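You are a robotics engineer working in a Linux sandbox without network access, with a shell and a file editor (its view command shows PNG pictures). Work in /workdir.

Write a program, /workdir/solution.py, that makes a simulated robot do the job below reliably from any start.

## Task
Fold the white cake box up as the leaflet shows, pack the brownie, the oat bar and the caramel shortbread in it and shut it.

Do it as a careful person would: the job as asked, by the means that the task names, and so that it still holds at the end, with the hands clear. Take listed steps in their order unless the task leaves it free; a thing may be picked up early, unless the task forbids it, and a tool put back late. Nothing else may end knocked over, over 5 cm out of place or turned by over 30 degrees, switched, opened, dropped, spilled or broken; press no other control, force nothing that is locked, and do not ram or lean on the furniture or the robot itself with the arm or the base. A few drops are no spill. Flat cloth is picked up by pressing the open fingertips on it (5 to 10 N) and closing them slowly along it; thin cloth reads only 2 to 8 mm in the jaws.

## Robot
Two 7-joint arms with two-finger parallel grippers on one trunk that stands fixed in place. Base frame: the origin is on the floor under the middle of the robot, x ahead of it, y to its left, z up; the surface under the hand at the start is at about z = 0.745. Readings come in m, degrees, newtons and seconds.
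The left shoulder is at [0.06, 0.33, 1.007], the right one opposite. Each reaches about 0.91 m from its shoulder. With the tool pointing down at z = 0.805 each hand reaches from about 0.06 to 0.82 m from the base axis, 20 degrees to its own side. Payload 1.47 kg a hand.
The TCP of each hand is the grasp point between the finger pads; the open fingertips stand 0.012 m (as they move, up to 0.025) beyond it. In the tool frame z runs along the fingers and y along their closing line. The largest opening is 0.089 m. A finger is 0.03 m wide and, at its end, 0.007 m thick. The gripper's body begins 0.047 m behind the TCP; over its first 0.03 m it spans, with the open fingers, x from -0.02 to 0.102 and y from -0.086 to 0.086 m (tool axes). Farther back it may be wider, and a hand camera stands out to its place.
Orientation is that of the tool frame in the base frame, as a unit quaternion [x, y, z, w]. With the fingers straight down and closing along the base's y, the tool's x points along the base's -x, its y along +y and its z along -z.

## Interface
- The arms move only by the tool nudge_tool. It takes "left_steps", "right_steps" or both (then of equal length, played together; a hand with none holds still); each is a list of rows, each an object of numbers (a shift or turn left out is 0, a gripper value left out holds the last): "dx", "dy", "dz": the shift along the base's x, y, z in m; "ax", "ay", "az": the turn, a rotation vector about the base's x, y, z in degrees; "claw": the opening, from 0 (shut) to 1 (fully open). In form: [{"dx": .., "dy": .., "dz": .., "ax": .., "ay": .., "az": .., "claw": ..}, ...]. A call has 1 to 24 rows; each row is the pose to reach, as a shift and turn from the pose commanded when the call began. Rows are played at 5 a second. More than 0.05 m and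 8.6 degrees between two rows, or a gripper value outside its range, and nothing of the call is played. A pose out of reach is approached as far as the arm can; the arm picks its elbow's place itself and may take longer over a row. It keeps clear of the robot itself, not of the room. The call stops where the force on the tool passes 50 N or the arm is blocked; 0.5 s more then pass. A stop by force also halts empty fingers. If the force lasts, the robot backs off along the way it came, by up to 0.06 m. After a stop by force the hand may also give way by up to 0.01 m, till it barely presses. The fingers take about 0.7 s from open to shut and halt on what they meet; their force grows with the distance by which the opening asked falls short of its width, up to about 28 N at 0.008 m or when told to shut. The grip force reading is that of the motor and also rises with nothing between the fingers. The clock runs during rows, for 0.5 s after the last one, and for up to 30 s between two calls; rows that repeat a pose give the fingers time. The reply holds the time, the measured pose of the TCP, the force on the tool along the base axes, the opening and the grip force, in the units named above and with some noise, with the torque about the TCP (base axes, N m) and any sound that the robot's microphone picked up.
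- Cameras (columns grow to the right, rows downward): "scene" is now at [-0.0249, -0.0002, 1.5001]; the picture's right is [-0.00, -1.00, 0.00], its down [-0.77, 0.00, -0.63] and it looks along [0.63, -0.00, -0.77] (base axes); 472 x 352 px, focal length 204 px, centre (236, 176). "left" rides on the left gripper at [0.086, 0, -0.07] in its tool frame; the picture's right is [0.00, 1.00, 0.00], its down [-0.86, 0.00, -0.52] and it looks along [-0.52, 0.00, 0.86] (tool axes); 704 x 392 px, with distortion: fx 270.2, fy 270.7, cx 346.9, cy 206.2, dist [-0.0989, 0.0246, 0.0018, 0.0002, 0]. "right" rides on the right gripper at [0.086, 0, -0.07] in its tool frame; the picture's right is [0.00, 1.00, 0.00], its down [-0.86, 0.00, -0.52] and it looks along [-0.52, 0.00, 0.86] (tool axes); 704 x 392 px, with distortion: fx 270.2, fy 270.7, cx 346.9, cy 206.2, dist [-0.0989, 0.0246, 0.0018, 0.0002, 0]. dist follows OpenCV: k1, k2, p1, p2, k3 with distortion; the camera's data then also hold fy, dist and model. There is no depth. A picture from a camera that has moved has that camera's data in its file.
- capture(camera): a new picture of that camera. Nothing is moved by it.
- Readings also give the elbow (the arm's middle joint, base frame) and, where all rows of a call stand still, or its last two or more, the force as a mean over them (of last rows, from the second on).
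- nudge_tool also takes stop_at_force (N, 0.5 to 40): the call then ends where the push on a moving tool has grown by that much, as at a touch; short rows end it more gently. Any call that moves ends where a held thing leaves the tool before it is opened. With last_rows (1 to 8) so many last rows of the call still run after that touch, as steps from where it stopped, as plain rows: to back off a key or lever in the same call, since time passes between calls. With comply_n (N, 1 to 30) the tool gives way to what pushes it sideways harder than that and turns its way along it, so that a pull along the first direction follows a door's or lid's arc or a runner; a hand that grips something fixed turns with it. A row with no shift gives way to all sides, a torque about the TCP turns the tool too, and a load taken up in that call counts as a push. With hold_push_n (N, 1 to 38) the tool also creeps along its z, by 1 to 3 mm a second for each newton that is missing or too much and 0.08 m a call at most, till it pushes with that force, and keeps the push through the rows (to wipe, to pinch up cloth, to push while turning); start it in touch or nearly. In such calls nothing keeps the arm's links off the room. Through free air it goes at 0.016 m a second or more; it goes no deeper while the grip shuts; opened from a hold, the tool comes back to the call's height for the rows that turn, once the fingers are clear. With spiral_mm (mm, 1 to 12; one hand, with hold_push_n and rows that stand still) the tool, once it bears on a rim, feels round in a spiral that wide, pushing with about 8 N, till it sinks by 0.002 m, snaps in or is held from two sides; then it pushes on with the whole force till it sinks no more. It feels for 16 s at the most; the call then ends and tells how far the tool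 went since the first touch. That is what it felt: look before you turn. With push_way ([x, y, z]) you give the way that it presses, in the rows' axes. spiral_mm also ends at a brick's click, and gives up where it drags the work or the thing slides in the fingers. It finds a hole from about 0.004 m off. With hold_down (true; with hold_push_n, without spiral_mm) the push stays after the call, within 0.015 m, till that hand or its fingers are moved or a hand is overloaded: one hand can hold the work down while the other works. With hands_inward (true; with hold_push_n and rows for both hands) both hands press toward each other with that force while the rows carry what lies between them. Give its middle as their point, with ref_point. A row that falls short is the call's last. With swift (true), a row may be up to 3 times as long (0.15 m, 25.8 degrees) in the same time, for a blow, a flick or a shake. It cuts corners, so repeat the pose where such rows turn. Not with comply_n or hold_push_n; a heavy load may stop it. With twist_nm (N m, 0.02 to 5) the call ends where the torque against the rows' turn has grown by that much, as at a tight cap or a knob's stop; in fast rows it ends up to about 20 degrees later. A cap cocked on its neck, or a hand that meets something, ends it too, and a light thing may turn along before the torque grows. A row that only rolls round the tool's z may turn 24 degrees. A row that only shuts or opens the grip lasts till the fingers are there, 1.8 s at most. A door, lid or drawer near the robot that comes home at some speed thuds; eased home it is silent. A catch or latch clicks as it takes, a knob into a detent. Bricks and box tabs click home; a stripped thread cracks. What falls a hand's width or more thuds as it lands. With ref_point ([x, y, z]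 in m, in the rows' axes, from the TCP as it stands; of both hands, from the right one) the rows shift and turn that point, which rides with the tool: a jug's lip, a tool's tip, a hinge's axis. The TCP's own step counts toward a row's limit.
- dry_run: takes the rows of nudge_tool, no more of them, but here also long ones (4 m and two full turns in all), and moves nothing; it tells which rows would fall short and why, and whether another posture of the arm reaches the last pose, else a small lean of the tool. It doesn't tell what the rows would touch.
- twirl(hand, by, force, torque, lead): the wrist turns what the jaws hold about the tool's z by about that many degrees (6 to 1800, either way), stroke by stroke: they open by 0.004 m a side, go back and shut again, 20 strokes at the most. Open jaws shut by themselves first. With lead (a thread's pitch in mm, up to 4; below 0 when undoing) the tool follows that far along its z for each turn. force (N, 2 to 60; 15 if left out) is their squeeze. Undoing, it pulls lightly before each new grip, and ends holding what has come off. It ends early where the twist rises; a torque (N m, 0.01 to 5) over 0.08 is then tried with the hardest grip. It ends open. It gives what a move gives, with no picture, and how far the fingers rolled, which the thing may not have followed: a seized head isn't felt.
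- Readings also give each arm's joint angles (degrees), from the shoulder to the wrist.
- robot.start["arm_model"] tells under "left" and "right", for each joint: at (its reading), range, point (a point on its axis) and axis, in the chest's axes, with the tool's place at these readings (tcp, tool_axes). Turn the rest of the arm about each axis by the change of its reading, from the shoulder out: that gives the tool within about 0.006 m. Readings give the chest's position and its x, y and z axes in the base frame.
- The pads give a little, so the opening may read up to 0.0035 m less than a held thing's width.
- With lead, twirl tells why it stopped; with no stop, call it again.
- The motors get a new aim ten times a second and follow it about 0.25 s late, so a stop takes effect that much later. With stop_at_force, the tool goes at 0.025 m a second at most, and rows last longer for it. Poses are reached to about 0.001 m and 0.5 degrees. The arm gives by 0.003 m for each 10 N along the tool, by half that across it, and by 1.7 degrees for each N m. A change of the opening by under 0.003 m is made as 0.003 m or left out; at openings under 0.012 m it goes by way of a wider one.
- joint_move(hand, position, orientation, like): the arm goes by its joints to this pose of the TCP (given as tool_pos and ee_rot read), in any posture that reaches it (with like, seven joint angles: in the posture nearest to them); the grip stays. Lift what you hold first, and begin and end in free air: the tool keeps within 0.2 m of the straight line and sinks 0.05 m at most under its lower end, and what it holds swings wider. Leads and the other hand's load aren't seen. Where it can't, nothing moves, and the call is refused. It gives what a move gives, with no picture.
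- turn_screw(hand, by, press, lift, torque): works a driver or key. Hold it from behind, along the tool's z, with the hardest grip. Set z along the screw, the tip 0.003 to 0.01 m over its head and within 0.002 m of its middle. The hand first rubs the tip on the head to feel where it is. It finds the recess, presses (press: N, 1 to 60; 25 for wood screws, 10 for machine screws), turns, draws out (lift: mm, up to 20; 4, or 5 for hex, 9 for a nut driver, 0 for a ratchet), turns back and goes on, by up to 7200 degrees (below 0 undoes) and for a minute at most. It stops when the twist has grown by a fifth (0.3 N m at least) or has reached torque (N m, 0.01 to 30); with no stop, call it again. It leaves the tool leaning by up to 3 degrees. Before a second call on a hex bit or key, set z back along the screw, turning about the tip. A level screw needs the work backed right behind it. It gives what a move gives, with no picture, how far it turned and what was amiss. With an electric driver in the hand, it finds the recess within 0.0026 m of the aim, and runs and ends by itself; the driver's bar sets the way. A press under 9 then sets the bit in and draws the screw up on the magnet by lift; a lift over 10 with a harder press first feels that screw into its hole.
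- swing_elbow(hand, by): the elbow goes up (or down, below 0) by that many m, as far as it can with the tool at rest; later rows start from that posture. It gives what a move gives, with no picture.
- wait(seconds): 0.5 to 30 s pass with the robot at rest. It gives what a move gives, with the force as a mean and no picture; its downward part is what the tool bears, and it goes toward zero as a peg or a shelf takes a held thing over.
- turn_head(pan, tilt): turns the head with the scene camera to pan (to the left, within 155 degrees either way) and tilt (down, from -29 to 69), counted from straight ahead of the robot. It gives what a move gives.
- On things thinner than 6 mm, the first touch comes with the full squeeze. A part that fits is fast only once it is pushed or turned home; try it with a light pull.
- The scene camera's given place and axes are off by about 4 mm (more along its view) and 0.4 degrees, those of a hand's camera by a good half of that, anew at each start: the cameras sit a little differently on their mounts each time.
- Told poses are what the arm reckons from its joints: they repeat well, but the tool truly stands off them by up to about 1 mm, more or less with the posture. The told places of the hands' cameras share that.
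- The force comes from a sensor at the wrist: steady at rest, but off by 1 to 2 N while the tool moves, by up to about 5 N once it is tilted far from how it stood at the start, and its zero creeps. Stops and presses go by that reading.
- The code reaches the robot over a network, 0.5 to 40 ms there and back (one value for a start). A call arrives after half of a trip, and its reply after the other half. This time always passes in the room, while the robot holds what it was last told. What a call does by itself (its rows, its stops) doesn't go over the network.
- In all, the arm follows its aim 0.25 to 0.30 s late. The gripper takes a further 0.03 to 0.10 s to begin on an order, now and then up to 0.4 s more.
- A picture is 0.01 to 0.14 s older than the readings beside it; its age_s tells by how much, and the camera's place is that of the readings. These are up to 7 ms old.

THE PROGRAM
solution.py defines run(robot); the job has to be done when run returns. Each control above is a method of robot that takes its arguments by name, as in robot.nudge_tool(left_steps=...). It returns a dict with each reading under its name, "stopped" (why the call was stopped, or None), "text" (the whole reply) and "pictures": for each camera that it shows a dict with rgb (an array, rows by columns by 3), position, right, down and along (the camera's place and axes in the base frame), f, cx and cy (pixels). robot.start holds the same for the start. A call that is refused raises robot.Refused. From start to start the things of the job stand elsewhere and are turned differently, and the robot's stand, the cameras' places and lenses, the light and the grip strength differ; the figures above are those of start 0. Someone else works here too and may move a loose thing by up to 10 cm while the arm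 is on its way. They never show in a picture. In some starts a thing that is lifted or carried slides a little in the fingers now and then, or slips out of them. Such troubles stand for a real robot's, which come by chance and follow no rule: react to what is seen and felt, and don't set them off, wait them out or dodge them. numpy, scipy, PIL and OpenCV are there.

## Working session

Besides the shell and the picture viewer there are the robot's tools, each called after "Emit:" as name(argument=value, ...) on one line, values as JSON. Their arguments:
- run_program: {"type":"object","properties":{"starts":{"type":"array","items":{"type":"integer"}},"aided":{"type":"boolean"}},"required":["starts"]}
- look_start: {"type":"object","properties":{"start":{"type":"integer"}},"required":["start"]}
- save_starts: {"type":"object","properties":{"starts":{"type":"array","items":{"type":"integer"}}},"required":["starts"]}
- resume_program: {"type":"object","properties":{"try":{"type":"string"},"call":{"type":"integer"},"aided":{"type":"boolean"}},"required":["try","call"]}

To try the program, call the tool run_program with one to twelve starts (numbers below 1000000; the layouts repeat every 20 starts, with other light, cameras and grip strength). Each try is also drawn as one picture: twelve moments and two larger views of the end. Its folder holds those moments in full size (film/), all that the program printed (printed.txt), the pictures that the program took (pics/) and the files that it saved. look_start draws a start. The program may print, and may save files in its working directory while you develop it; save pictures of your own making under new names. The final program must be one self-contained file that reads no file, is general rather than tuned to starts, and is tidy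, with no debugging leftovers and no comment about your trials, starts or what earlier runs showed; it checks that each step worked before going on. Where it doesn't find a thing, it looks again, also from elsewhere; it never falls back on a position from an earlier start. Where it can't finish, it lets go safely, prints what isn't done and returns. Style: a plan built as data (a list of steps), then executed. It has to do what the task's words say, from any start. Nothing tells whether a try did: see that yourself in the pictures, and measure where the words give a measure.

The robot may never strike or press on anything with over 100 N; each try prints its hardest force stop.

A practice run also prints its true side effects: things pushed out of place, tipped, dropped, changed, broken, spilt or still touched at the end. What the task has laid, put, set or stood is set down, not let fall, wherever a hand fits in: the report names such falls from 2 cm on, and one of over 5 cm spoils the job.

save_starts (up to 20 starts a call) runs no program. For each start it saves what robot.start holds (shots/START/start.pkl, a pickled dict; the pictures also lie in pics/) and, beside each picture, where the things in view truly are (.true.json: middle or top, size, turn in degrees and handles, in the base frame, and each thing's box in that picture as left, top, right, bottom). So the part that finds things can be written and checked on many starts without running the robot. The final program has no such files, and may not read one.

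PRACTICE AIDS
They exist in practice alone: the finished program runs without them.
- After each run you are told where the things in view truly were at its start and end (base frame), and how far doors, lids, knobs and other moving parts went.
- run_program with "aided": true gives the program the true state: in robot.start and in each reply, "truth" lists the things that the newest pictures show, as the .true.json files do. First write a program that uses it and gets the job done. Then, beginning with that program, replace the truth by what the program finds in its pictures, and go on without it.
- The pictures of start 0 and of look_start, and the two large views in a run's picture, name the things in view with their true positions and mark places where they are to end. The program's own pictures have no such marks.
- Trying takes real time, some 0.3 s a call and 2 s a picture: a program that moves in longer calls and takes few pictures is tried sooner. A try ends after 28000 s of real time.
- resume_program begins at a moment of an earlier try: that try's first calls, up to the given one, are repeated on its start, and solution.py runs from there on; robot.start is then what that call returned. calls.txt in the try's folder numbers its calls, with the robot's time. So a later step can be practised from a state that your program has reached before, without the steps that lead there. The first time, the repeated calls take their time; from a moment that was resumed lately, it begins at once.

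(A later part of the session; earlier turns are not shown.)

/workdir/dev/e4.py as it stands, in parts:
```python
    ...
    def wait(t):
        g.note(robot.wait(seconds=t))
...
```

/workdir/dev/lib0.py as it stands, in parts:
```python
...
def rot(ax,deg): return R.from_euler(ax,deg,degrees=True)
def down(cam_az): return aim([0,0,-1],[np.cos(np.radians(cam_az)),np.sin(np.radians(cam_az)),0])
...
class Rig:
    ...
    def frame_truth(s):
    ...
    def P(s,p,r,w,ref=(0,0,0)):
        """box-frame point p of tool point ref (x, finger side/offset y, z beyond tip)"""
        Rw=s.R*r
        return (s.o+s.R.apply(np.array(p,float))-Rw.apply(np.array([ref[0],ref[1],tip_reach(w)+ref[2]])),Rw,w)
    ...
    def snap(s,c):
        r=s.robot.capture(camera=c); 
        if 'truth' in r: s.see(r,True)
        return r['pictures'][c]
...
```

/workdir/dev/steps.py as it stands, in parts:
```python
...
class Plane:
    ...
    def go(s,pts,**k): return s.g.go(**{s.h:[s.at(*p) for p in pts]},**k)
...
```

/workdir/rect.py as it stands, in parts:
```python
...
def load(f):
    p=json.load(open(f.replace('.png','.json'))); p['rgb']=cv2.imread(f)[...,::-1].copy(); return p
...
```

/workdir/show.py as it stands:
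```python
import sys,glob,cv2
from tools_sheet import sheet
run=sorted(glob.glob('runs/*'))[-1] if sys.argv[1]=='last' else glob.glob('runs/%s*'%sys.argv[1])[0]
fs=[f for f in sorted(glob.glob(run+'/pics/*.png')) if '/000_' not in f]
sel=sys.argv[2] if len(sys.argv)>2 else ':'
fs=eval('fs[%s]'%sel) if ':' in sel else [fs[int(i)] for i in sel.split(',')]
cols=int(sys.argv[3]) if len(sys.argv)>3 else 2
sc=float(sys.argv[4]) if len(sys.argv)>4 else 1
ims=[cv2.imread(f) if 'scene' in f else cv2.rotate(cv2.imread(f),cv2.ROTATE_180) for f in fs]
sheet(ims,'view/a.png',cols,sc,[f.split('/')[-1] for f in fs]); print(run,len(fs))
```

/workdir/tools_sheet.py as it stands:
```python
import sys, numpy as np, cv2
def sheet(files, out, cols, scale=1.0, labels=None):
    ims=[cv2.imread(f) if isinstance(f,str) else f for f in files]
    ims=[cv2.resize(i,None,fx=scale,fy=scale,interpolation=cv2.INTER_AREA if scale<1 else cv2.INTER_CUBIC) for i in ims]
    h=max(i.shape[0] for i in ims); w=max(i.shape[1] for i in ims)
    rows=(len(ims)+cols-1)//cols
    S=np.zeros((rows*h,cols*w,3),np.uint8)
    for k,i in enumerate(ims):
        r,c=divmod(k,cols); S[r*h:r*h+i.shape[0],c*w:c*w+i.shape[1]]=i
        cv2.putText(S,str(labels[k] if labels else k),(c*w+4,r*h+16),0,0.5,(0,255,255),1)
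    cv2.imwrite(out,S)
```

Emit:
resume_program(try="048_start2", call=282, aided=true)

```text
start 2: the program ran to its end; ended at 559 s after 26 calls; force stops 0; side effects: cake box lid is still touched; picture: runs/049_start2/film.png
truly, at the start (base frame, m): white cake box middle [0.518, 0.152, 0.746], turned -1.0 degrees; brownie middle [0.614, -0.191, 0.765], turned 131.0 degrees; white cake box inside top [0.518, 0.153, 0.748], turned -1.0 degrees; oat bar middle [0.542, -0.245, 0.764], turned 124.0 degrees; caramel shortbread middle [0.469, -0.298, 0.764], turned 129.0 degrees; white cake box left side middle [0.406, 0.154, 0.746], turned to 0.0 degrees (shut 90.0, open 0.0); white cake box left front ear middle [0.403, 0.036, 0.746], turned to -0.0 degrees (shut 90.0, open 0.0); white cake box front wall middle [0.515, 0.034, 0.746], turned to -0.0 degrees (shut 90.0, open 0.0); white cake box wall top middle [0.515, 0.005, 0.746], turned to -0.0 degrees (shut 90.0, open 0.0); white cake box inner wall middle [0.514, -0.023, 0.746], turned to 0.0 degrees (shut 90.0, open 0.0); white cake box left back ear middle [0.408, 0.271, 0.746], turned to 0.0 degrees (shut 90.0, open 0.0); white cake box back wall middle [0.52, 0.269, 0.746], turned to -0.0 degrees (shut 90.0, open 0.0); white cake box right side middle [0.63, 0.149, 0.746], turned to 0.0 degrees (shut 90.0, open 0.0); serving slate middle [0.542, -0.245, 0.749], turned 127.0 degrees; white cake box right front ear middle [0.627, 0.032, 0.746], turned to -0.0 degrees (shut 90.0, open 0.0); white cake box right back ear middle [0.632, 0.266, 0.746], turned to 0.0 degrees (shut 90.0, open 0.0)
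truly, at the end (base frame, m): white cake box middle [0.506, 0.151, 0.746], turned 0.0 degrees; brownie middle [0.614, -0.191, 0.765], turned 131.0 degrees; caramel shortbread middle [0.469, -0.298, 0.764], turned 129.0 degrees; white cake box back wall middle [0.506, 0.242, 0.772], turned to 90.4 degrees (shut 90.0, open 0.0); white cake box wall top middle [0.506, 0.062, 0.798], turned to 77.9 degrees (shut 90.0, open 0.0); white cake box lid middle [0.506, 0.156, 0.808], turned to 82.4 degrees (shut 90.0, open 0.0); white cake box lid flap middle [0.506, 0.07, 0.798], turned to 95.3 degrees (shut 90.0, open 0.0); white cake box right back ear middle [0.564, 0.239, 0.773], turned to 89.9 degrees (shut 90.0, open 0.0); white cake box front wall middle [0.506, 0.059, 0.772], turned to 89.6 degrees (shut 90.0, open 0.0); white cake box inner wall middle [0.506, 0.066, 0.774], turned to 101.1 degrees (shut 90.0, open 0.0); white cake box right front ear middle [0.563, 0.063, 0.773], turned to 89.6 degrees (shut 90.0, open 0.0); white cake box right lid wing middle [0.588, 0.15, 0.789], turned to 90.1 degrees (shut 90.0, open 0.0); white cake box left lid wing middle [0.424, 0.15, 0.789], turned to 90.2 degrees (shut 90.0, open 0.0); white cake box right side middle [0.593, 0.151, 0.772], turned to 88.9 degrees (shut 90.0, open 0.0); white cake box left side middle [0.419, 0.151, 0.772], turned to 90.0 degrees (shut 90.0, open 0.0); serving slate middle [0.542, -0.245, 0.749], turned 127.0 degrees
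truly, parts that move: white cake box left side turns from 90 (shut) to 0 (open) degrees: 0 at the start, 0 to 90.1 on the way, 90 at the end; white cake box left front ear turns from 90 (shut) to 0 (open) degrees: -0 at the start, -0 to -0 on the way, -0 at the end; white cake box front wall turns from 90 (shut) to 0 (open) degrees: -0 at the start, -0 to 89.6 on the way, 89.6 at the end; white cake box wall top turns from 90 (shut) to 0 (open) degrees: -0 at the start, -0 to 78.2 on the way, 77.9 at the end; white cake box inner wall turns from 90 (shut) to 0 (open) degrees: 0 at the start, 0 to 101.1 on the way, 101.1 at the end; white cake box left back ear turns from 90 (shut) to 0 (open) degrees: 0 at the start, 0 to 90.1 on the way, 90 at the end; white cake box back wall turns from 90 (shut) to 0 (open) degrees: -0 at the start, -0 to 90.5 on the way, 90.4 at the end; white cake box right side turns from 90 (shut) to 0 (open) degrees: 0 at the start, 0 to 88.9 on the way, 88.9 at the end
frame [505.3 150.7 745. ] -0.31
away tip [ 0.4 63.3 63.7] err [-0.4 -0.2  0.3] F [0.6 0.9 3.9] w 0.0 BW=90 LLW=90 lid=70 LF=48 RLW=90 | [ 0 -1  1] 0 t0 
     R tip [  -0.1 -134.5  110. ] err [0.  0.5 0.1] F [-0.6 -0.1  0.1] w 0.0 BW=90 LLW=90 lid=70 LF=48 RLW=90 | [ 0 -1  1] 0 t0 
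(48, 60, 70) tip [-0.2 64.  63. ] err [-1.   0.5 -0.4] F [0.4 1.4 1.9] w 0.0 BW=90 LLW=90 lid=74 LF=64 RLW=90 | [ 0 -1  1] 0 t0 
     R tip [  0.5 -95.9  83.2] err [ 0.6 -0.4 -0.4] F [-0.5 -1.5  0.6] w 0.0 BW=90 LLW=90 lid=74 LF=64 RLW=90 | [ 0 -1  1] 0 t0 
(80, 90) tip [-0.2 64.3 63.3] err [-1.   0.8 -0.1] F [-0.2  2.4  2.2] w 0.0 BW=88 LLW=90 lid=76 LF=81 RLW=90 | [ 0 -1  1] 0 t0 
     R tip [  0.2 -85.9  77.3] err [ 0.3 -0.5 -0.1] F [-0.8 -2.7  0.7] w 0.0 BW=88 LLW=90 lid=76 LF=81 RLW=90 | [ 0 -1  1] 0 t0 
(100, 108) tip [ 0.  64.8 63.6] err [-0.8  1.2  0.2] F [0.1 3.3 2.6] w 0.0 BW=86 LLW=90 lid=77 LF=99 RLW=90 | [0 0 1] 0 t0 
     R tip [  0.8 -76.4  74.7] err [ 0.9 -1.3 -0.4] F [-1.1 -3.7  0.8] w 0.0 BW=86 LLW=90 lid=77 LF=99 RLW=90 | [0 0 1] 0 t0 
l 76 tip [ 0.4 61.2 63.2] err [0.4 1.7 2.6] F [-1.4  4.7  7.8] w 0.0 BW=89 LLW=90 lid=74 LF=105 RLW=90 | [0 0 1] 0 t0 
     R tip [  1.2 -76.8  74. ] err [ 1.3 -1.7 -1.1] F [-1.1 -4.2 -0.3] w 0.0 BW=89 LLW=90 lid=74 LF=105 RLW=90 | [0 0 1] 0 t0 
l 80 tip [ 0.3 60.1 62.9] err [0.3 1.3 4.8] F [-2.5  5.1 12.8] w 0.0 BW=90 LLW=90 lid=74 LF=107 RLW=90 | [1 0 1] 0 t0 
     R tip [  1.4 -77.3  73.3] err [ 1.4 -2.2 -1.7] F [-0.6 -4.  -1.5] w 0.0 BW=90 LLW=90 lid=74 LF=107 RLW=90 | [1 0 1] 0 t0 
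l 83 tip [ 0.9 59.8 62.4] err [0.9 1.3 6.2] F [-4.6  4.8 17.8] w 0.0 BW=90 LLW=90 lid=74 LF=107 RLW=90 | [1 0 1] 0 t0 
     R tip [  1.4 -77.6  72.9] err [ 1.4 -2.4 -2.1] F [-0.3 -3.8 -2.2] w 0.0 BW=90 LLW=90 lid=74 LF=107 RLW=90 | [1 0 1] 0 t0 
off tip [ 0.8 58.6 58.7] err [0.7 0.1 2.5] F [1.4 1.6 5.6] w 0.0 BW=90 LLW=90 lid=82 LF=95 RLW=90 | [1 0 1] 0 t0 
     R tip [  -0.3 -108.9   89.5] err [-0.3  1.1 -0.5] F [-0.8  0.2  0.2] w 0.0 BW=90 LLW=90 lid=82 LF=95 RLW=90 | [1 0 1] 0 t0
```

```bash
cd /workdir && python3 show.py 049 -8: 4 0.8; tail -2 runs/049_start2/calls.txt; cat > dev/e5.py <<'EOF'
def run(robot):
    g=Rig(robot); g.snap('left'); g.snap('right'); g.frame_truth(); g.w['right']=0; g.w['left']=0
    g.show=('BW','lid','LF','LLW','RLW')
    rb=rot('x',62)*down(0)
    def say(t): g.snap('scene'); g.snap('right'); g.say(t,'left'); g.say('     R','right')
    r2=rot('x',25)*down(0)
    g.go(right=[g.P([0,-100,110],r2,0),g.P([0,-65,90],r2,0)]); say('above')
    for z in (72,64,58,54,51):
        g.go(right=[g.P([0,-68,z],r2,0)],step=3,stop_at_force=10); say(f'z {z}')
    p,r=g.cmd['left']; g.go(left=[(p+[0,20,60],r,0)]); say('left off')
    g.go(right=[g.P([0,-68,62],r2,0)],step=2); say('right up')
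    g.go(right=[g.P([0,-80,120],r2,0)]); say('right off')
    robot.wait(seconds=10); say('later')
EOF
cat dev/lib0.py dev/steps.py dev/e5.py > solution.py
```

```text
runs/049_start2 8
307 559.3 s capture
308 559.3 s capture
```

View /workdir/view/a.png

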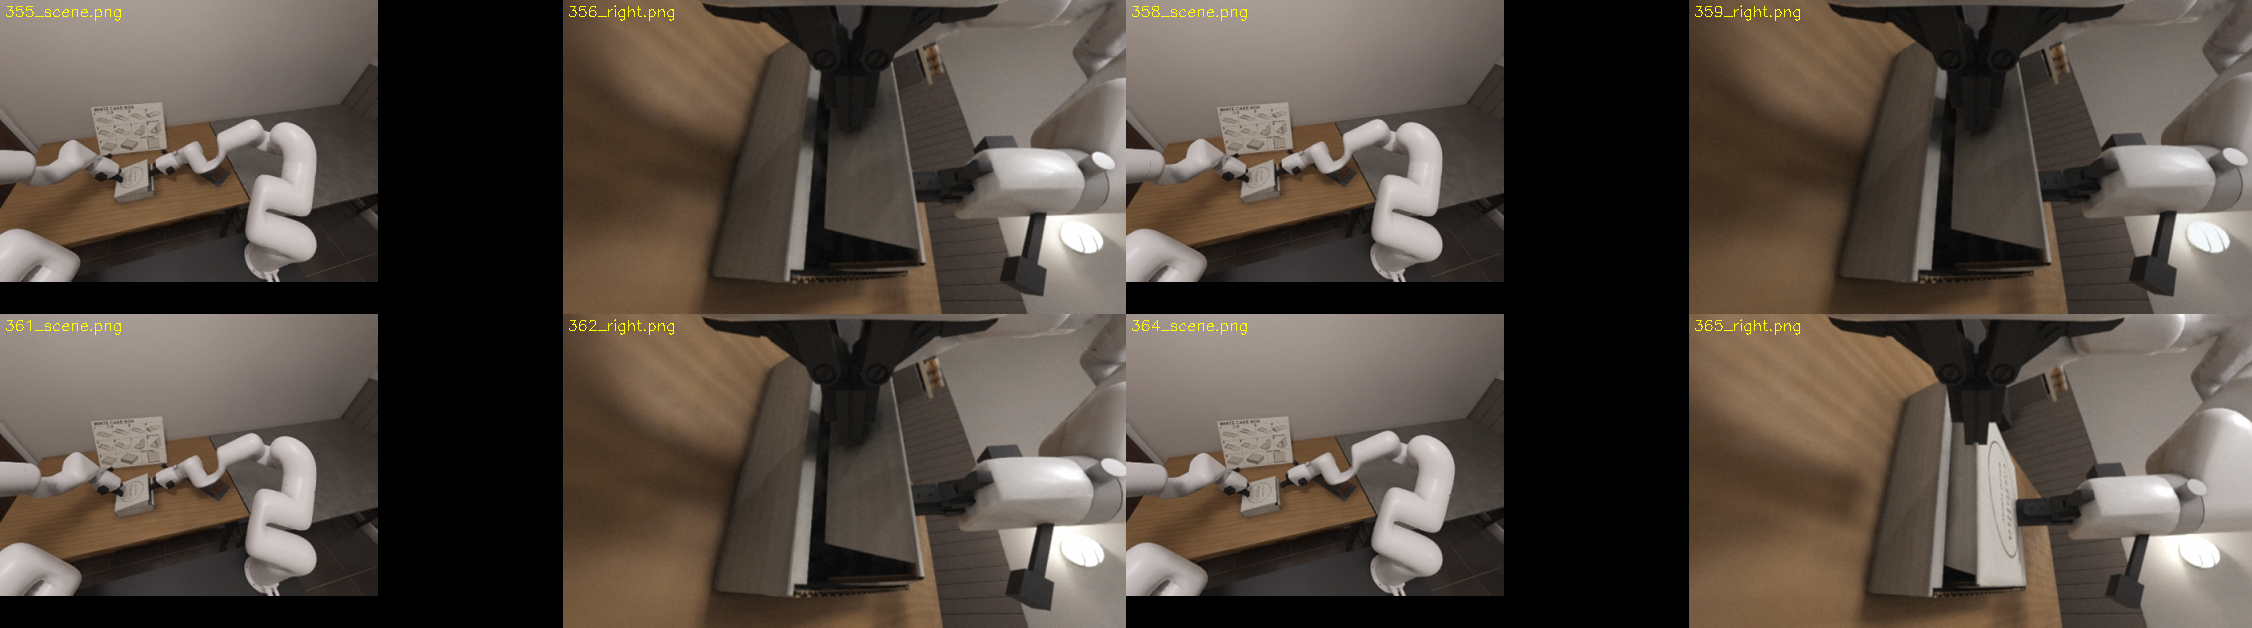

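Emit:
resume_program(try="049_start2", call=308, aided=true)

```text
start 2: the program ran to its end; ended at 581 s after 32 calls; force stops 0; side effects: none; picture: runs/050_start2/film.png
truly, at the start (base frame, m): white cake box middle [0.518, 0.152, 0.746], turned -1.0 degrees; brownie middle [0.614, -0.191, 0.765], turned 131.0 degrees; white cake box inside top [0.518, 0.153, 0.748], turned -1.0 degrees; oat bar middle [0.542, -0.245, 0.764], turned 124.0 degrees; caramel shortbread middle [0.469, -0.298, 0.764], turned 129.0 degrees; white cake box left side middle [0.406, 0.154, 0.746], turned to 0.0 degrees (shut 90.0, open 0.0); white cake box left front ear middle [0.403, 0.036, 0.746], turned to -0.0 degrees (shut 90.0, open 0.0); white cake box front wall middle [0.515, 0.034, 0.746], turned to -0.0 degrees (shut 90.0, open 0.0); white cake box wall top middle [0.515, 0.005, 0.746], turned to -0.0 degrees (shut 90.0, open 0.0); white cake box inner wall middle [0.514, -0.023, 0.746], turned to 0.0 degrees (shut 90.0, open 0.0); white cake box left back ear middle [0.408, 0.271, 0.746], turned to 0.0 degrees (shut 90.0, open 0.0); white cake box back wall middle [0.52, 0.269, 0.746], turned to -0.0 degrees (shut 90.0, open 0.0); white cake box right side middle [0.63, 0.149, 0.746], turned to 0.0 degrees (shut 90.0, open 0.0); serving slate middle [0.542, -0.245, 0.749], turned 127.0 degrees; white cake box right front ear middle [0.627, 0.032, 0.746], turned to -0.0 degrees (shut 90.0, open 0.0); white cake box right back ear middle [0.632, 0.266, 0.746], turned to 0.0 degrees (shut 90.0, open 0.0)
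truly, at the end (base frame, m): white cake box middle [0.505, 0.151, 0.746], turned 0.0 degrees; brownie middle [0.614, -0.191, 0.765], turned 131.0 degrees; oat bar middle [0.542, -0.245, 0.764], turned 124.0 degrees; caramel shortbread middle [0.469, -0.298, 0.764], turned 129.0 degrees; white cake box wall top middle [0.505, 0.062, 0.798], turned to 77.9 degrees (shut 90.0, open 0.0); white cake box back wall middle [0.505, 0.243, 0.772], turned to 89.6 degrees (shut 90.0, open 0.0); white cake box inner wall middle [0.505, 0.066, 0.774], turned to 101.1 degrees (shut 90.0, open 0.0); white cake box front wall middle [0.505, 0.059, 0.772], turned to 89.6 degrees (shut 90.0, open 0.0); white cake box lid flap middle [0.505, 0.07, 0.772], turned to 88.2 degrees (shut 90.0, open 0.0); white cake box lid middle [0.505, 0.156, 0.795], turned to 91.9 degrees (shut 90.0, open 0.0); white cake box right back ear middle [0.563, 0.239, 0.772], turned to 89.6 degrees (shut 90.0, open 0.0); white cake box right front ear middle [0.562, 0.063, 0.772], turned to 89.6 degrees (shut 90.0, open 0.0); white cake box right lid wing middle [0.587, 0.153, 0.775], turned to 90.1 degrees (shut 90.0, open 0.0); white cake box left side middle [0.418, 0.151, 0.772], turned to 90.0 degrees (shut 90.0, open 0.0); white cake box right side middle [0.592, 0.151, 0.772], turned to 89.4 degrees (shut 90.0, open 0.0); serving slate middle [0.542, -0.245, 0.749], turned 127.0 degrees
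truly, parts that move: white cake box left side turns from 90 (shut) to 0 (open) degrees: 0 at the start, 0 to 90 on the way, 90 at the end; white cake box left front ear turns from 90 (shut) to 0 (open) degrees: -0 at the start, -0 to -0 on the way, -0 at the end; white cake box front wall turns from 90 (shut) to 0 (open) degrees: -0 at the start, -0 to 89.6 on the way, 89.6 at the end; white cake box wall top turns from 90 (shut) to 0 (open) degrees: -0 at the start, -0 to 77.9 on the way, 77.9 at the end; white cake box inner wall turns from 90 (shut) to 0 (open) degrees: 0 at the start, 0 to 101.1 on the way, 101.1 at the end; white cake box left back ear turns from 90 (shut) to 0 (open) degrees: 0 at the start, 0 to 90.1 on the way, 89.9 at the end; white cake box back wall turns from 90 (shut) to 0 (open) degrees: -0 at the start, -0 to 90.5 on the way, 89.6 at the end; white cake box right side turns from 90 (shut) to 0 (open) degrees: 0 at the start, 0 to 89.4 on the way, 89.4 at the end
frame [505.8 151.  745. ] 0.0
above tip [ 0.6 58.5 58.2] err [-0.1  0.  -0.1] F [1.  1.3 5.8] w 0.0 BW=90 LLW=90 lid=83 LF=95 RLW=90 | [0 0 1] 0 t0 
     R tip [  1.  -65.7  90.6] err [ 1.1 -0.7  0.6] F [-0.7 -0.1  0.3] w 0.0 BW=90 LLW=90 lid=83 LF=95 RLW=90 | [0 0 1] 0 t0 
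z 72 tip [ 0.3 58.2 57.9] err [-0.4 -0.3 -0.4] F [1.3 1.3 4.7] w 0.0 BW=90 LLW=90 lid=84 LF=94 RLW=90 | [-1  0  1] 0 t0 
     R tip [  1.  -68.6  72.2] err [ 1.1 -0.6  0.2] F [-0.5  0.   0.1] w 0.0 BW=90 LLW=90 lid=84 LF=94 RLW=90 | [-1  0  1] 0 t0 
z 64 tip [-0.8 58.2 56.6] err [-1.4 -0.3 -1.7] F [1.4 0.7 2.8] w 0.0 BW=90 LLW=90 lid=87 LF=93 RLW=90 | [-1  0  1] 0 t0 
     R tip [  0.2 -68.7  64. ] err [ 0.3 -0.7  0. ] F [-0.7 -0.1  0.1] w 0.0 BW=90 LLW=90 lid=87 LF=93 RLW=90 | [-1  0  1] 0 t0 
z 58 tip [-1.1 58.1 56. ] err [-1.7 -0.4 -2.3] F [0.7 0.5 1.7] w 0.0 BW=90 LLW=90 lid=89 LF=91 RLW=90 | [-1  0  1] 0 t0 
     R tip [  0.8 -68.7  58.8] err [ 0.9 -0.7  0.8] F [-0.6 -0.1  0.8] w 0.0 BW=90 LLW=90 lid=89 LF=91 RLW=90 | [-1  0  1] 0 t0 
z 54 tip [-1.2 58.1 55.7] err [-1.8 -0.4 -2.6] F [0.2 0.8 0.6] w 0.0 BW=90 LLW=90 lid=90 LF=90 RLW=90 | [-1  0  1] 0 t0 
     R tip [  0.9 -68.5  54.7] err [ 1.  -0.5  0.7] F [-0.5  0.2  1.1] w 0.0 BW=90 LLW=90 lid=90 LF=90 RLW=90 | [-1  0  1] 0 t0 
z 51 tip [-1.  58.1 55.9] err [-1.6 -0.4 -2.4] F [0.2 0.7 0.7] w 0.0 BW=90 lid=92 LF=89 RLW=90 | [-1  0  1] 0 t0 
     R tip [  0.9 -68.5  51.7] err [ 1.  -0.5  0.7] F [-0.6  0.2  1.2] w 0.0 BW=90 lid=92 LF=89 RLW=90 | [-1  0  1] 0 t0 
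left off tip [ -0.8  78.5 115.6] err [-1.5  0.  -2.7] F [0.2 0.6 0.3] w 0.0 BW=90 lid=92 LF=89 RLW=90 | [-1  0  1] 0 t0 
     R tip [  0.8 -68.6  51.8] err [ 0.9 -0.6  0.8] F [-0.8  0.   0.6] w 0.0 BW=90 lid=92 LF=89 RLW=90 | [-1  0  1] 0 t0 
right up tip [ -1.2  78.4 115.4] err [-1.8 -0.1 -2.9] F [0.1 0.3 0.4] w 0.0 BW=90 lid=92 LF=88 RLW=90 | [-1  0  1] 0 t0 
     R tip [  0.6 -69.   62.3] err [ 0.7 -1.   0.3] F [-0.6 -0.1  0. ] w 0.0 BW=90 lid=92 LF=88 RLW=90 | [-1  0  1] 0 t0 
right off tip [ -1.2  78.4 115.5] err [-1.8 -0.1 -2.8] F [0.1 0.5 0.6] w 0.0 BW=90 lid=92 LF=88 RLW=90 | [-1  0  1] 0 t0 
     R tip [ -0.3 -80.8 119.8] err [-0.2 -0.8 -0.2] F [-0.8 -0.2  0.1] w 0.0 BW=90 lid=92 LF=88 RLW=90 | [-1  0  1] 0 t0 
later tip [ -1.2  78.4 115.5] err [-1.8 -0.1 -2.8] F [0.1 0.5 0.6] w 0.0 BW=90 lid=92 LF=88 RLW=90 | [-1  0  1] 0 t0 
     R tip [ -0.3 -80.8 119.8] err [-0.2 -0.8 -0.2] F [-0.8 -0.2  0.1] w 0.0 BW=90 lid=92 LF=88 RLW=90 | [-1  0  1] 0 t0
```

View /workdir/runs/050_start2/film.png

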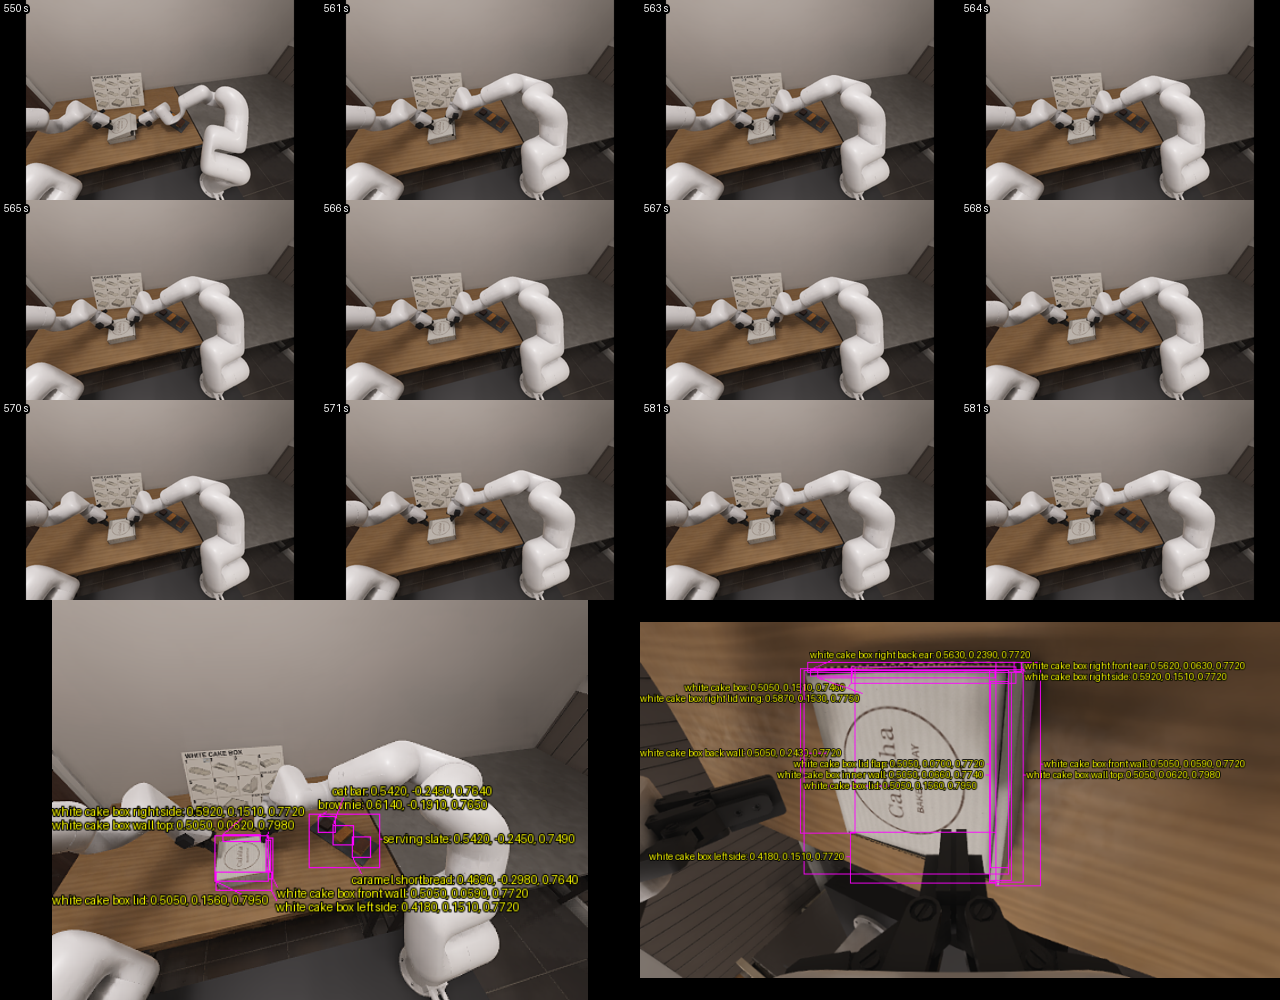

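```bash
cd /workdir
for r in 031 033 038 047; do echo "=== $r"; python3 - <<EOF
s=open('runs/${r}_start2/solution.py').read()
i=s.find('def roll2'); j=s.rfind('def run(')
print(s[min([k for k in (i,j) if k>=0]):])
EOF
done
```

```text
=== 031
def roll2(g,h,X,bend=50):
    def at(din,dout,z,r=down(0)): return g.P([X,-91.5-(din+dout)/2,z],r,dout-din)
    def push(fw,b,rho=35):
        q=51.2*np.array(cs(fw))+6.6*np.array(cs(fw+10))+rho*np.array(cs(fw+b))+1.5*np.array(cs(fw+b-90))+[0,1.5]
        return at(q[0]+7,q[0]+67,q[1])
    g.go(**{h:[at(55,115,120),at(55,115,78)]})
    g.go(**{h:[push(fw,bend) for fw in (50,60,70,80,90)]+[push(90,b) for b in (65,75)]+[at(-36,16,61)]},step=6); g.say('level',h)
    for part in ((10,20,30),(40,50,60),(70,80,90)):
        g.go(**{h:[at(-(2+6*psi/90)-36*c,np.interp(psi,(10,30),(12,1.5)),60-6*psi/90-36*s) for psi in part for c,s in[cs(psi)]]},step=2); g.say(f'psi {part}',h)
    P=at(-8.1,1.5,18); g.go(**{h:[(P[0],P[1],0)]*3}); g.say('pinch',h)
def run(robot):
    g=Rig(robot); g.snap('left'); g.snap('right'); g.frame_truth(); g.w['right']=0; g.w['left']=0
    h='left'; g.show=('FW','WT','IW','LS','RS')
    roll2(g,'right',35)
    unpin(g,'left',80); g.say('unpinned',h)
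    p,r=g.cmd['right']; g.go(right=[(p,r,11)]*3); g.say('loose','right'); print(g.last['right_grasp_force'])
    r=rot('y',-5)*rot('x',-20)*down(90)
    g.go(left=[g.P([-50,0,85],r,0),g.P([-50,-82,80],r,0)]); g.say('above',h); g.snap('left'); g.snap('scene')
    g.go(left=[g.P([-50,-82,58],r,0)],step=3)
    for n in (15,22,29,36): g.hold(h,n)
    p,rr=g.cmd['right']; g.go(right=[(p,rr,0)]*3); g.say('pinch','right'); g.snap('left')
    unpin(g,'left',40); g.go(left=[g.P([-50,60,100],r,0)]); g.say('off',h)
    g.go(right=[(p,rr,w) for w in (12,16,20,30,40)]); g.say('open','right')
    g.go(right=[(p+[0,0,100],rr,70)]); g.snap('right'); g.say('free','right')

=== 033
def run(robot):
    g=Rig(robot); g.snap('left'); g.snap('right'); g.frame_truth(); g.w['right']=11; g.w['left']=0
    h='left'; g.show=('FW','WT','IW','LS','RS')
    def sayr(t): g.say(t,'right'); print('    grip',g.last['right_grasp_force'])
    r=rot('y',-15)*rot('x',-20)*down(90); rr=rot('y',12)*down(0)
    g.go(left=[g.P([-55,-82,80],r,0)]); g.say('above',h)
    sayr('start')
    g.go(right=[g.P([35,-88.5,19],down(0),16),g.P([38,-88.5,13],rr,16)],step=2); sayr('low')
    p,rr=g.cmd['right']; g.go(right=[(p,rr,0)]*3); sayr('pinch'); g.snap('left')
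    g.go(left=[g.P([-55,-82,60],r,0)],step=3); g.say('near',h)
    for n in (15,25,35): g.hold(h,n)
    g.snap('left')
    for w in (3,6):
        g.go(right=[(p,rr,w)]*3); sayr(f'w {w}')
    unpin(g,'left',40); g.go(left=[g.P([-50,60,100],r,0)]); g.say('off',h)
    g.go(right=[(p,rr,w) for w in (12,16,20,30,40)]); g.say('open','right')
    g.go(right=[(p+[0,0,100],rr,70)]); g.snap('right'); g.say('free','right')

=== 038
def run(robot):
    g=Rig(robot); g.snap('left'); g.snap('right'); g.frame_truth(); g.w['right']=0; g.w['left']=0
    h='left'
    ear(g,h,-1,1,160,1,4,-25)
    g.go(left=[g.P([50,130,120],down(-110),0)])
    ear(g,h,1,1,160,1,4,-25)
    g.go(left=[g.P([0,380,100],down(90),0)])
    unpin(g,'right',100)
    pin2(g,'right',(0,0),rot('x',20)*down(0),24,(0,5))
    g.show=('BW','lid','LF','LBE','RBE')
    r=rot('x',1.5)*down(90)
    p=Plane(g,h,(0,142.6),(0,1),r,0,(-15,0,0)); L=218.5
    L=lift(p,L,N=9,end=22,release=False)
    pt=lambda a,d,dz:((L-d)*cs(a)[0],(L-d)*cs(a)[1]+dz)
    p.go([pt(26,5,0),pt(30,4,0),pt(34,3,0),pt(38,2,0),pt(42,0,-2)],step=10); p.meas('42')
    p.go([pt(a,-3,-6) for a in (36,28,20)]+[(L+15,60),(L+15,130)],step=25); p.meas('free')
    g.snap(h); lam=g.T['lid']['now']; assert lam>10
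    def at(bw,lam,tuck,w,rad=22,pull=0):
        o,e,n=lid_frame(bw,lam); t=e*cs(tuck)[0]+n*cs(tuck)[1]
        return g.P(o+e*(174+pull)+t*rad,aim(-t,[1,0,0]),w)
    t0=30-lam
    g.go(left=[at(0,lam,t0,60,80)]); g.say('before',h); g.snap(h)
    g.go(left=[at(0,lam,t0,60)]+[at(0,lam,t0,w) for w in(45,30,15,3,0,0)]); g.say('gripped',h)
    for part in ((5,10,15,20),(30,40,50),(60,70,80,88)):
        g.go(left=[at(b,lam,max(0,t0-b),0,pull=3) for b in part]); g.say(f'bw {part}',h)
    g.go(left=[at(b,lam,0,0) for b in (80,70,60,50,45)]); g.say('back',h)
    g.go(left=[at(45,lam,0,w) for w in(10,20,40)]+[at(45,lam,0,40,80)]); g.say('free',h); g.snap(h); g.snap('scene'); g.snap('right')

=== 047
def run(robot):
    g=Rig(robot); g.snap('left'); g.snap('right'); g.frame_truth(); g.w['right']=0; g.w['left']=0
    h='left'; g.show=('BW','lid','LF')
    at=lambda *a,**k:tuck_at(g,*a,**k)
    for c in range(2):
        g.go(left=[at(b,12,0,0,pull=3) for b in ((40,50,60,70,80,90) if c else ())+(94,99)]); g.say('up',h)
        g.go(left=[at(b,12,0,0,pull=3) for b in (90,80,70,60,50,40,32)]); g.say('back',h)
    g.go(left=[at(32,12,0,w) for w in(10,20,40,60)]+[at(32,12,0,60,70)]); g.say('free',h); g.snap(h)
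    unpin(g,'right',30); pin2(g,'right',(0,25),rot('x',28)*down(0),29,(2.5,0))
    for sx in (1,-1):
        g.snap('scene'); wing(g,h,sx,1); g.snap(h); g.snap('scene')
        if sx>0:
            o,e,n=lid_frame(g.A['back wall'],g.A['lid'])
            g.go(left=[g.P(o+e*260,aim(-e,n),60),g.P(o+e*250+[-120,0,0],aim(-e,[-1,0,0]),60)]); g.hold('right',29,(-2.5,0)); g.snap(h); g.snap('right'); g.frame_truth(); print(g.last['left_joint angles'])
    g.hold('right',25); g.snap('right'); g.frame_truth()
    g.show=('BW','lid','LF','LLW','RLW','LBE','RBE')
    bw,lam=g.A['back wall'],g.A['lid']; o,e,n=lid_frame(bw,lam)
    g.go(left=[g.P(o+e*270+[-60,0,0],aim(-e,n),60),at(bw,lam,0,60,96),at(bw,lam,0,60,24)]+[at(bw,lam,0,w,24) for w in(45,30,15,3,0,0)]); g.say('gripped',h)
    g.go(left=[at(bw,lam,a,0,24,1) for a in range(10,107,6)]); g.say('twist',h); g.snap('scene')
    g.go(left=[at(bw,lam,a,0,24,1) for a in range(100,49,-6)]); g.say('back',h)
    g.go(left=[at(bw,lam,50,w,24) for w in(10,20,40)]+[at(bw,lam,50,40,90)]); g.say('free',h); g.snap(h); g.snap('scene')
    unpin(g,'right',100); g.snap('right'); g.frame_truth()
    rb=rot('x',55)*down(0)
    g.go(right=[g.P([0,-130,100],rb,0),g.P([0,-110,32],rb,0),g.P([0,-98,32],rb,0)]); g.say('backstop','right')
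    g.go(left=[g.P([0,350,230],rot('x',-50)*down(0),0),push_lid(g,18,12,160,14,10)]); g.say('behind',h); g.snap(h)
    for part in (((20,14,155,14),(32,18,125,24)),((45,22,90,33),(57,25,65,42)),((68,27,45,46),(80,28,40,48)),((90,32,40,50),),((90,40,40,52),(90,50,40,55)),((90,60,40,58),(90,72,40,62))):
        why=g.go(left=[push_lid(g,*p) for p in part],step=8,stop_at_force=12); g.snap('scene'); g.say(f'{part[-1]}',h); print('    R',g.force('right'))
        if why: break
    g.snap('right'); g.snap(h)
```

```bash
cd /workdir && cat top.py rect.py; ls view shots/0 shots/0/pics; python3 - <<'EOF'
import json,glob
for s in range(20):
    T={}
    for f in glob.glob(f'shots/{s}/pics/*.true.json'):
        d=json.load(open(f))
        for t in (d if isinstance(d,list) else d['things']): T[t['name']]=t
    if s==0: print(T['white cake box'],T['serving slate'],T['brownie'],list(T))
    print(s,*[(n[:5],[round(x*1000) for x in T[n]['centre']],T[n]['yaw']) for n in('white cake box','serving slate','brownie','oat bar','caramel shortbread') if n in T])
EOF
```

```text
from rect import *
from tools_sheet import sheet
ims=[]
s=1/330
for i in range(20):
    p=load(f'shots/{i}/pics/000_scene.png')
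    im=rectify(p,[0,0],0,0.746,(.15,1.0),(-.55,.65),s)[...,::-1].copy()
    im=cv2.convertScaleAbs(im,alpha=1.3)
    px=lambda x,y:(int((.65-y)/s),int((1-x)/s))
    for y,c in((.33,(255,0,0)),(-.33,(0,0,255))): cv2.circle(im,px(.06,y),int(.70/s),c,1)
    for x in(.3,.4,.5,.6,.7):
        for y in np.arange(-.4,.61,.1): cv2.circle(im,px(x,y),1 if abs(y)>.01 else 2,(0,255,0),-1)
    ims.append(im)
sheet(ims,'view/a.png',4)
import json,numpy as np,cv2
def load(f):
    p=json.load(open(f.replace('.png','.json'))); p['rgb']=cv2.imread(f)[...,::-1].copy(); return p
def project(p,P):
    d=P-np.array(p['position']); z=d@np.array(p['along']); x=d@np.array(p['right'])/z; y=d@np.array(p['down'])/z
    if 'dist' in p:
        k1,k2,p1,p2,k3=p['dist']; r2=x*x+y*y; g=1+k1*r2+k2*r2*r2+k3*r2**3
        x,y=x*g+2*p1*x*y+p2*(r2+2*x*x), y*g+p1*(r2+2*y*y)+2*p2*x*y
    return np.stack([p['f']*x+p['cx'],p.get('fy',p['f'])*y+p['cy']],-1)
def rectify(p,c,yaw,z,xr,yr,s):
    X,Y=np.meshgrid(np.arange(xr[1],xr[0],-s),np.arange(yr[1],yr[0],-s),indexing='ij')
    a=np.radians(yaw)
    P=np.stack([c[0]+np.cos(a)*X-np.sin(a)*Y,c[1]+np.sin(a)*X+np.cos(a)*Y,np.full_like(X,z)],-1)
    uv=project(p,P).astype(np.float32)
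    return cv2.remap(p['rgb'],uv[...,0]-.5,uv[...,1]-.5,cv2.INTER_CUBIC)
if __name__=='__main__':
    p=load('runs/002_start1/pics/011_left.png')
    s=1/3000
    im=rectify(p,[0.5713,0.1643],-14.3,0.748,(-.16,.16),(-.22,.38),s)[...,::-1].copy()
    im=cv2.convertScaleAbs(im,alpha=1.4)
    for y in range(-200,380,20):
        u=int((0.38-y/1000)/s); cv2.line(im,(u,0),(u,12),(0,255,255)); cv2.putText(im,str(y),(u-12,24),0,.4,(0,255,255))
    for x in range(-140,160,20):
        v=int((0.16-x/1000)/s); cv2.line(im,(0,v),(12,v),(0,255,255)); cv2.putText(im,str(x),(14,v+4),0,.4,(0,255,255))
    for y in range(-200,380,20):
        for x in range(-140,160,20): cv2.circle(im,(int((0.38-y/1000)/s),int((0.16-x/1000)/s)),1,(0,0,255),-1)
    cv2.imwrite('view/a.png',im)
shots/0:
pics
start.pkl

shots/0/pics:
000_left.json
000_left.png
000_left.true.json
000_right.json
000_right.png
000_right.true.json
000_scene.json
000_scene.png
000_scene.true.json

view:
a.png
all.png
b.png
{'name': 'white cake box', 'centre': [0.584, 0.096, 0.746], 'size': [0.173, 0.183, 0.003], 'yaw': 20.0, 'tilt': 0, 'foot_top_z': [0.745, 0.748], 'box': [264, 176, 392, 277]} {'name': 'serving slate', 'centre': [0.65, -0.235, 0.749], 'size': [0.125, 0.28, 0.008], 'yaw': -62.0, 'tilt': 0, 'foot_top_z': [0.745, 0.753], 'box': [94, 192, 209, 295]} {'name': 'brownie', 'centre': [0.57, -0.277, 0.765], 'size': [0.055, 0.055, 0.024], 'yaw': -58.0, 'tilt': 0, 'foot_top_z': [0.753, 0.777], 'box': [107, 212, 153, 250]} ['white cake box', 'brownie', 'white cake box inside', 'oat bar', 'caramel shortbread', 'white cake box left back ear', 'white cake box left side', 'serving slate', 'white cake box left lid wing', 'white cake box back wall', 'white cake box left front ear', 'white cake box lid', 'white cake box inner wall',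 'white cake box wall top', 'white cake box front wall']
0 ('white', [584, 96, 746], 20.0) ('servi', [650, -235, 749], -62.0) ('brown', [570, -277, 765], -58.0) ('oat b', [650, -235, 764], -65.0) ('caram', [730, -193, 764], -60.0)
1 ('white', [571, 164, 746], -14.0) ('servi', [605, -196, 749], 155.0) ('brown', [643, -114, 765], 159.0) ('oat b', [605, -196, 764], 152.0) ('caram', [567, -278, 764], 157.0)
2 ('white', [518, 152, 746], -1.0) ('servi', [542, -245, 749], 127.0) ('brown', [614, -191, 765], 131.0) ('oat b', [542, -245, 764], 124.0) ('caram', [469, -298, 764], 129.0)
3 ('white', [443, 97, 746], 36.0) ('servi', [537, -203, 749], 73.0) ('brown', [623, -229, 765], 77.0) ('oat b', [537, -203, 764], 70.0) ('caram', [451, -178, 764], 75.0)
4 ('white', [561, 169, 746], 14.0) ('servi', [565, -238, 749], -7.0) ('brown', [553, -327, 765], -3.0) ('oat b', [565, -238, 764], -10.0) ('caram', [577, -149, 764], -5.0)
5 ('white', [513, 194, 746], -4.0) ('servi', [543, -167, 749], 7.0) ('brown', [553, -257, 765], 11.0) ('oat b', [543, -167, 764], 4.0) ('caram', [532, -78, 764], 9.0)
6 ('white', [463, 82, 746], 8.0) ('brown', [655, -241, 765], -70.0) ('oat b', [742, -217, 764], -77.0) ('caram', [828, -193, 764], -72.0)
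7 ('white', [448, 197, 746], -15.0) ('servi', [585, -149, 749], -168.0) ('brown', [566, -61, 765], -164.0) ('oat b', [585, -149, 764], -171.0) ('caram', [604, -237, 764], -166.0)
8 ('white', [456, 67, 746], 45.0) ('servi', [487, -273, 749], -144.0) ('brown', [434, -200, 765], -140.0) ('oat b', [487, -273, 764], -147.0) ('caram', [540, -345, 764], -142.0)
9 ('white', [450, 85, 746], 1.0) ('servi', [609, -241, 749], -100.0) ('brown', [520, -225, 765], -96.0) ('oat b', [609, -241, 764], -103.0) ('caram', [697, -258, 764], -98.0)
10 ('white', [496, -81, 746], 4.0) ('brown', [831, -340, 765], 86.0) ('oat b', [742, -327, 764], 79.0) ('caram', [653, -314, 764], 84.0)
11 ('white', [521, 221, 746], -7.0) ('brown', [682, -188, 765], 55.0) ('oat b', [611, -132, 764], 48.0) ('caram', [541, -75, 764], 53.0)
12 ('white', [493, 122, 746], 7.0) ('servi', [412, -286, 749], -12.0) ('brown', [394, -374, 765], -8.0) ('oat b', [412, -286, 764], -15.0) ('caram', [430, -198, 764], -10.0)
13 ('white', [467, 101, 746], 11.0) ('servi', [657, -177, 749], 94.0) ('brown', [746, -170, 765], 98.0) ('oat b', [657, -177, 764], 91.0) ('caram', [567, -183, 764], 96.0)
14 ('white', [442, 145, 746], 1.0) ('brown', [635, -179, 765], -31.0) ('oat b', [687, -105, 764], -38.0) ('caram', [738, -31, 764], -33.0)
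15 ('white', [495, 90, 746], -15.0) ('brown', [773, -320, 765], 43.0) ('oat b', [716, -251, 764], 36.0) ('caram', [659, -181, 764], 41.0)
16 ('white', [509, 20, 746], 9.0) ('brown', [789, -193, 765], 158.0) ('oat b', [749, -273, 764], 151.0) ('caram', [709, -354, 764], 156.0)
17 ('white', [475, 294, 746], -2.0) ('servi', [640, -139, 749], 130.0) ('brown', [709, -81, 765], 134.0) ('oat b', [640, -139, 764], 127.0) ('caram', [571, -196, 764], 132.0)
18 ('white', [530, 135, 746], 11.0) ('servi', [613, -264, 749], -162.0) ('brown', [585, -178, 765], -158.0) ('oat b', [613, -264, 764], -165.0) ('caram', [641, -349, 764], -160.0)
19 ('white', [459, 223, 746], 4.0) ('servi', [442, -160, 749], 5.0) ('brown', [450, -250, 765], 9.0) ('oat b', [442, -160, 764], 2.0) ('caram', [435, -70, 764], 7.0)
```

```bash
cd /workdir && python3 top.py
```

```text
(no output)
```

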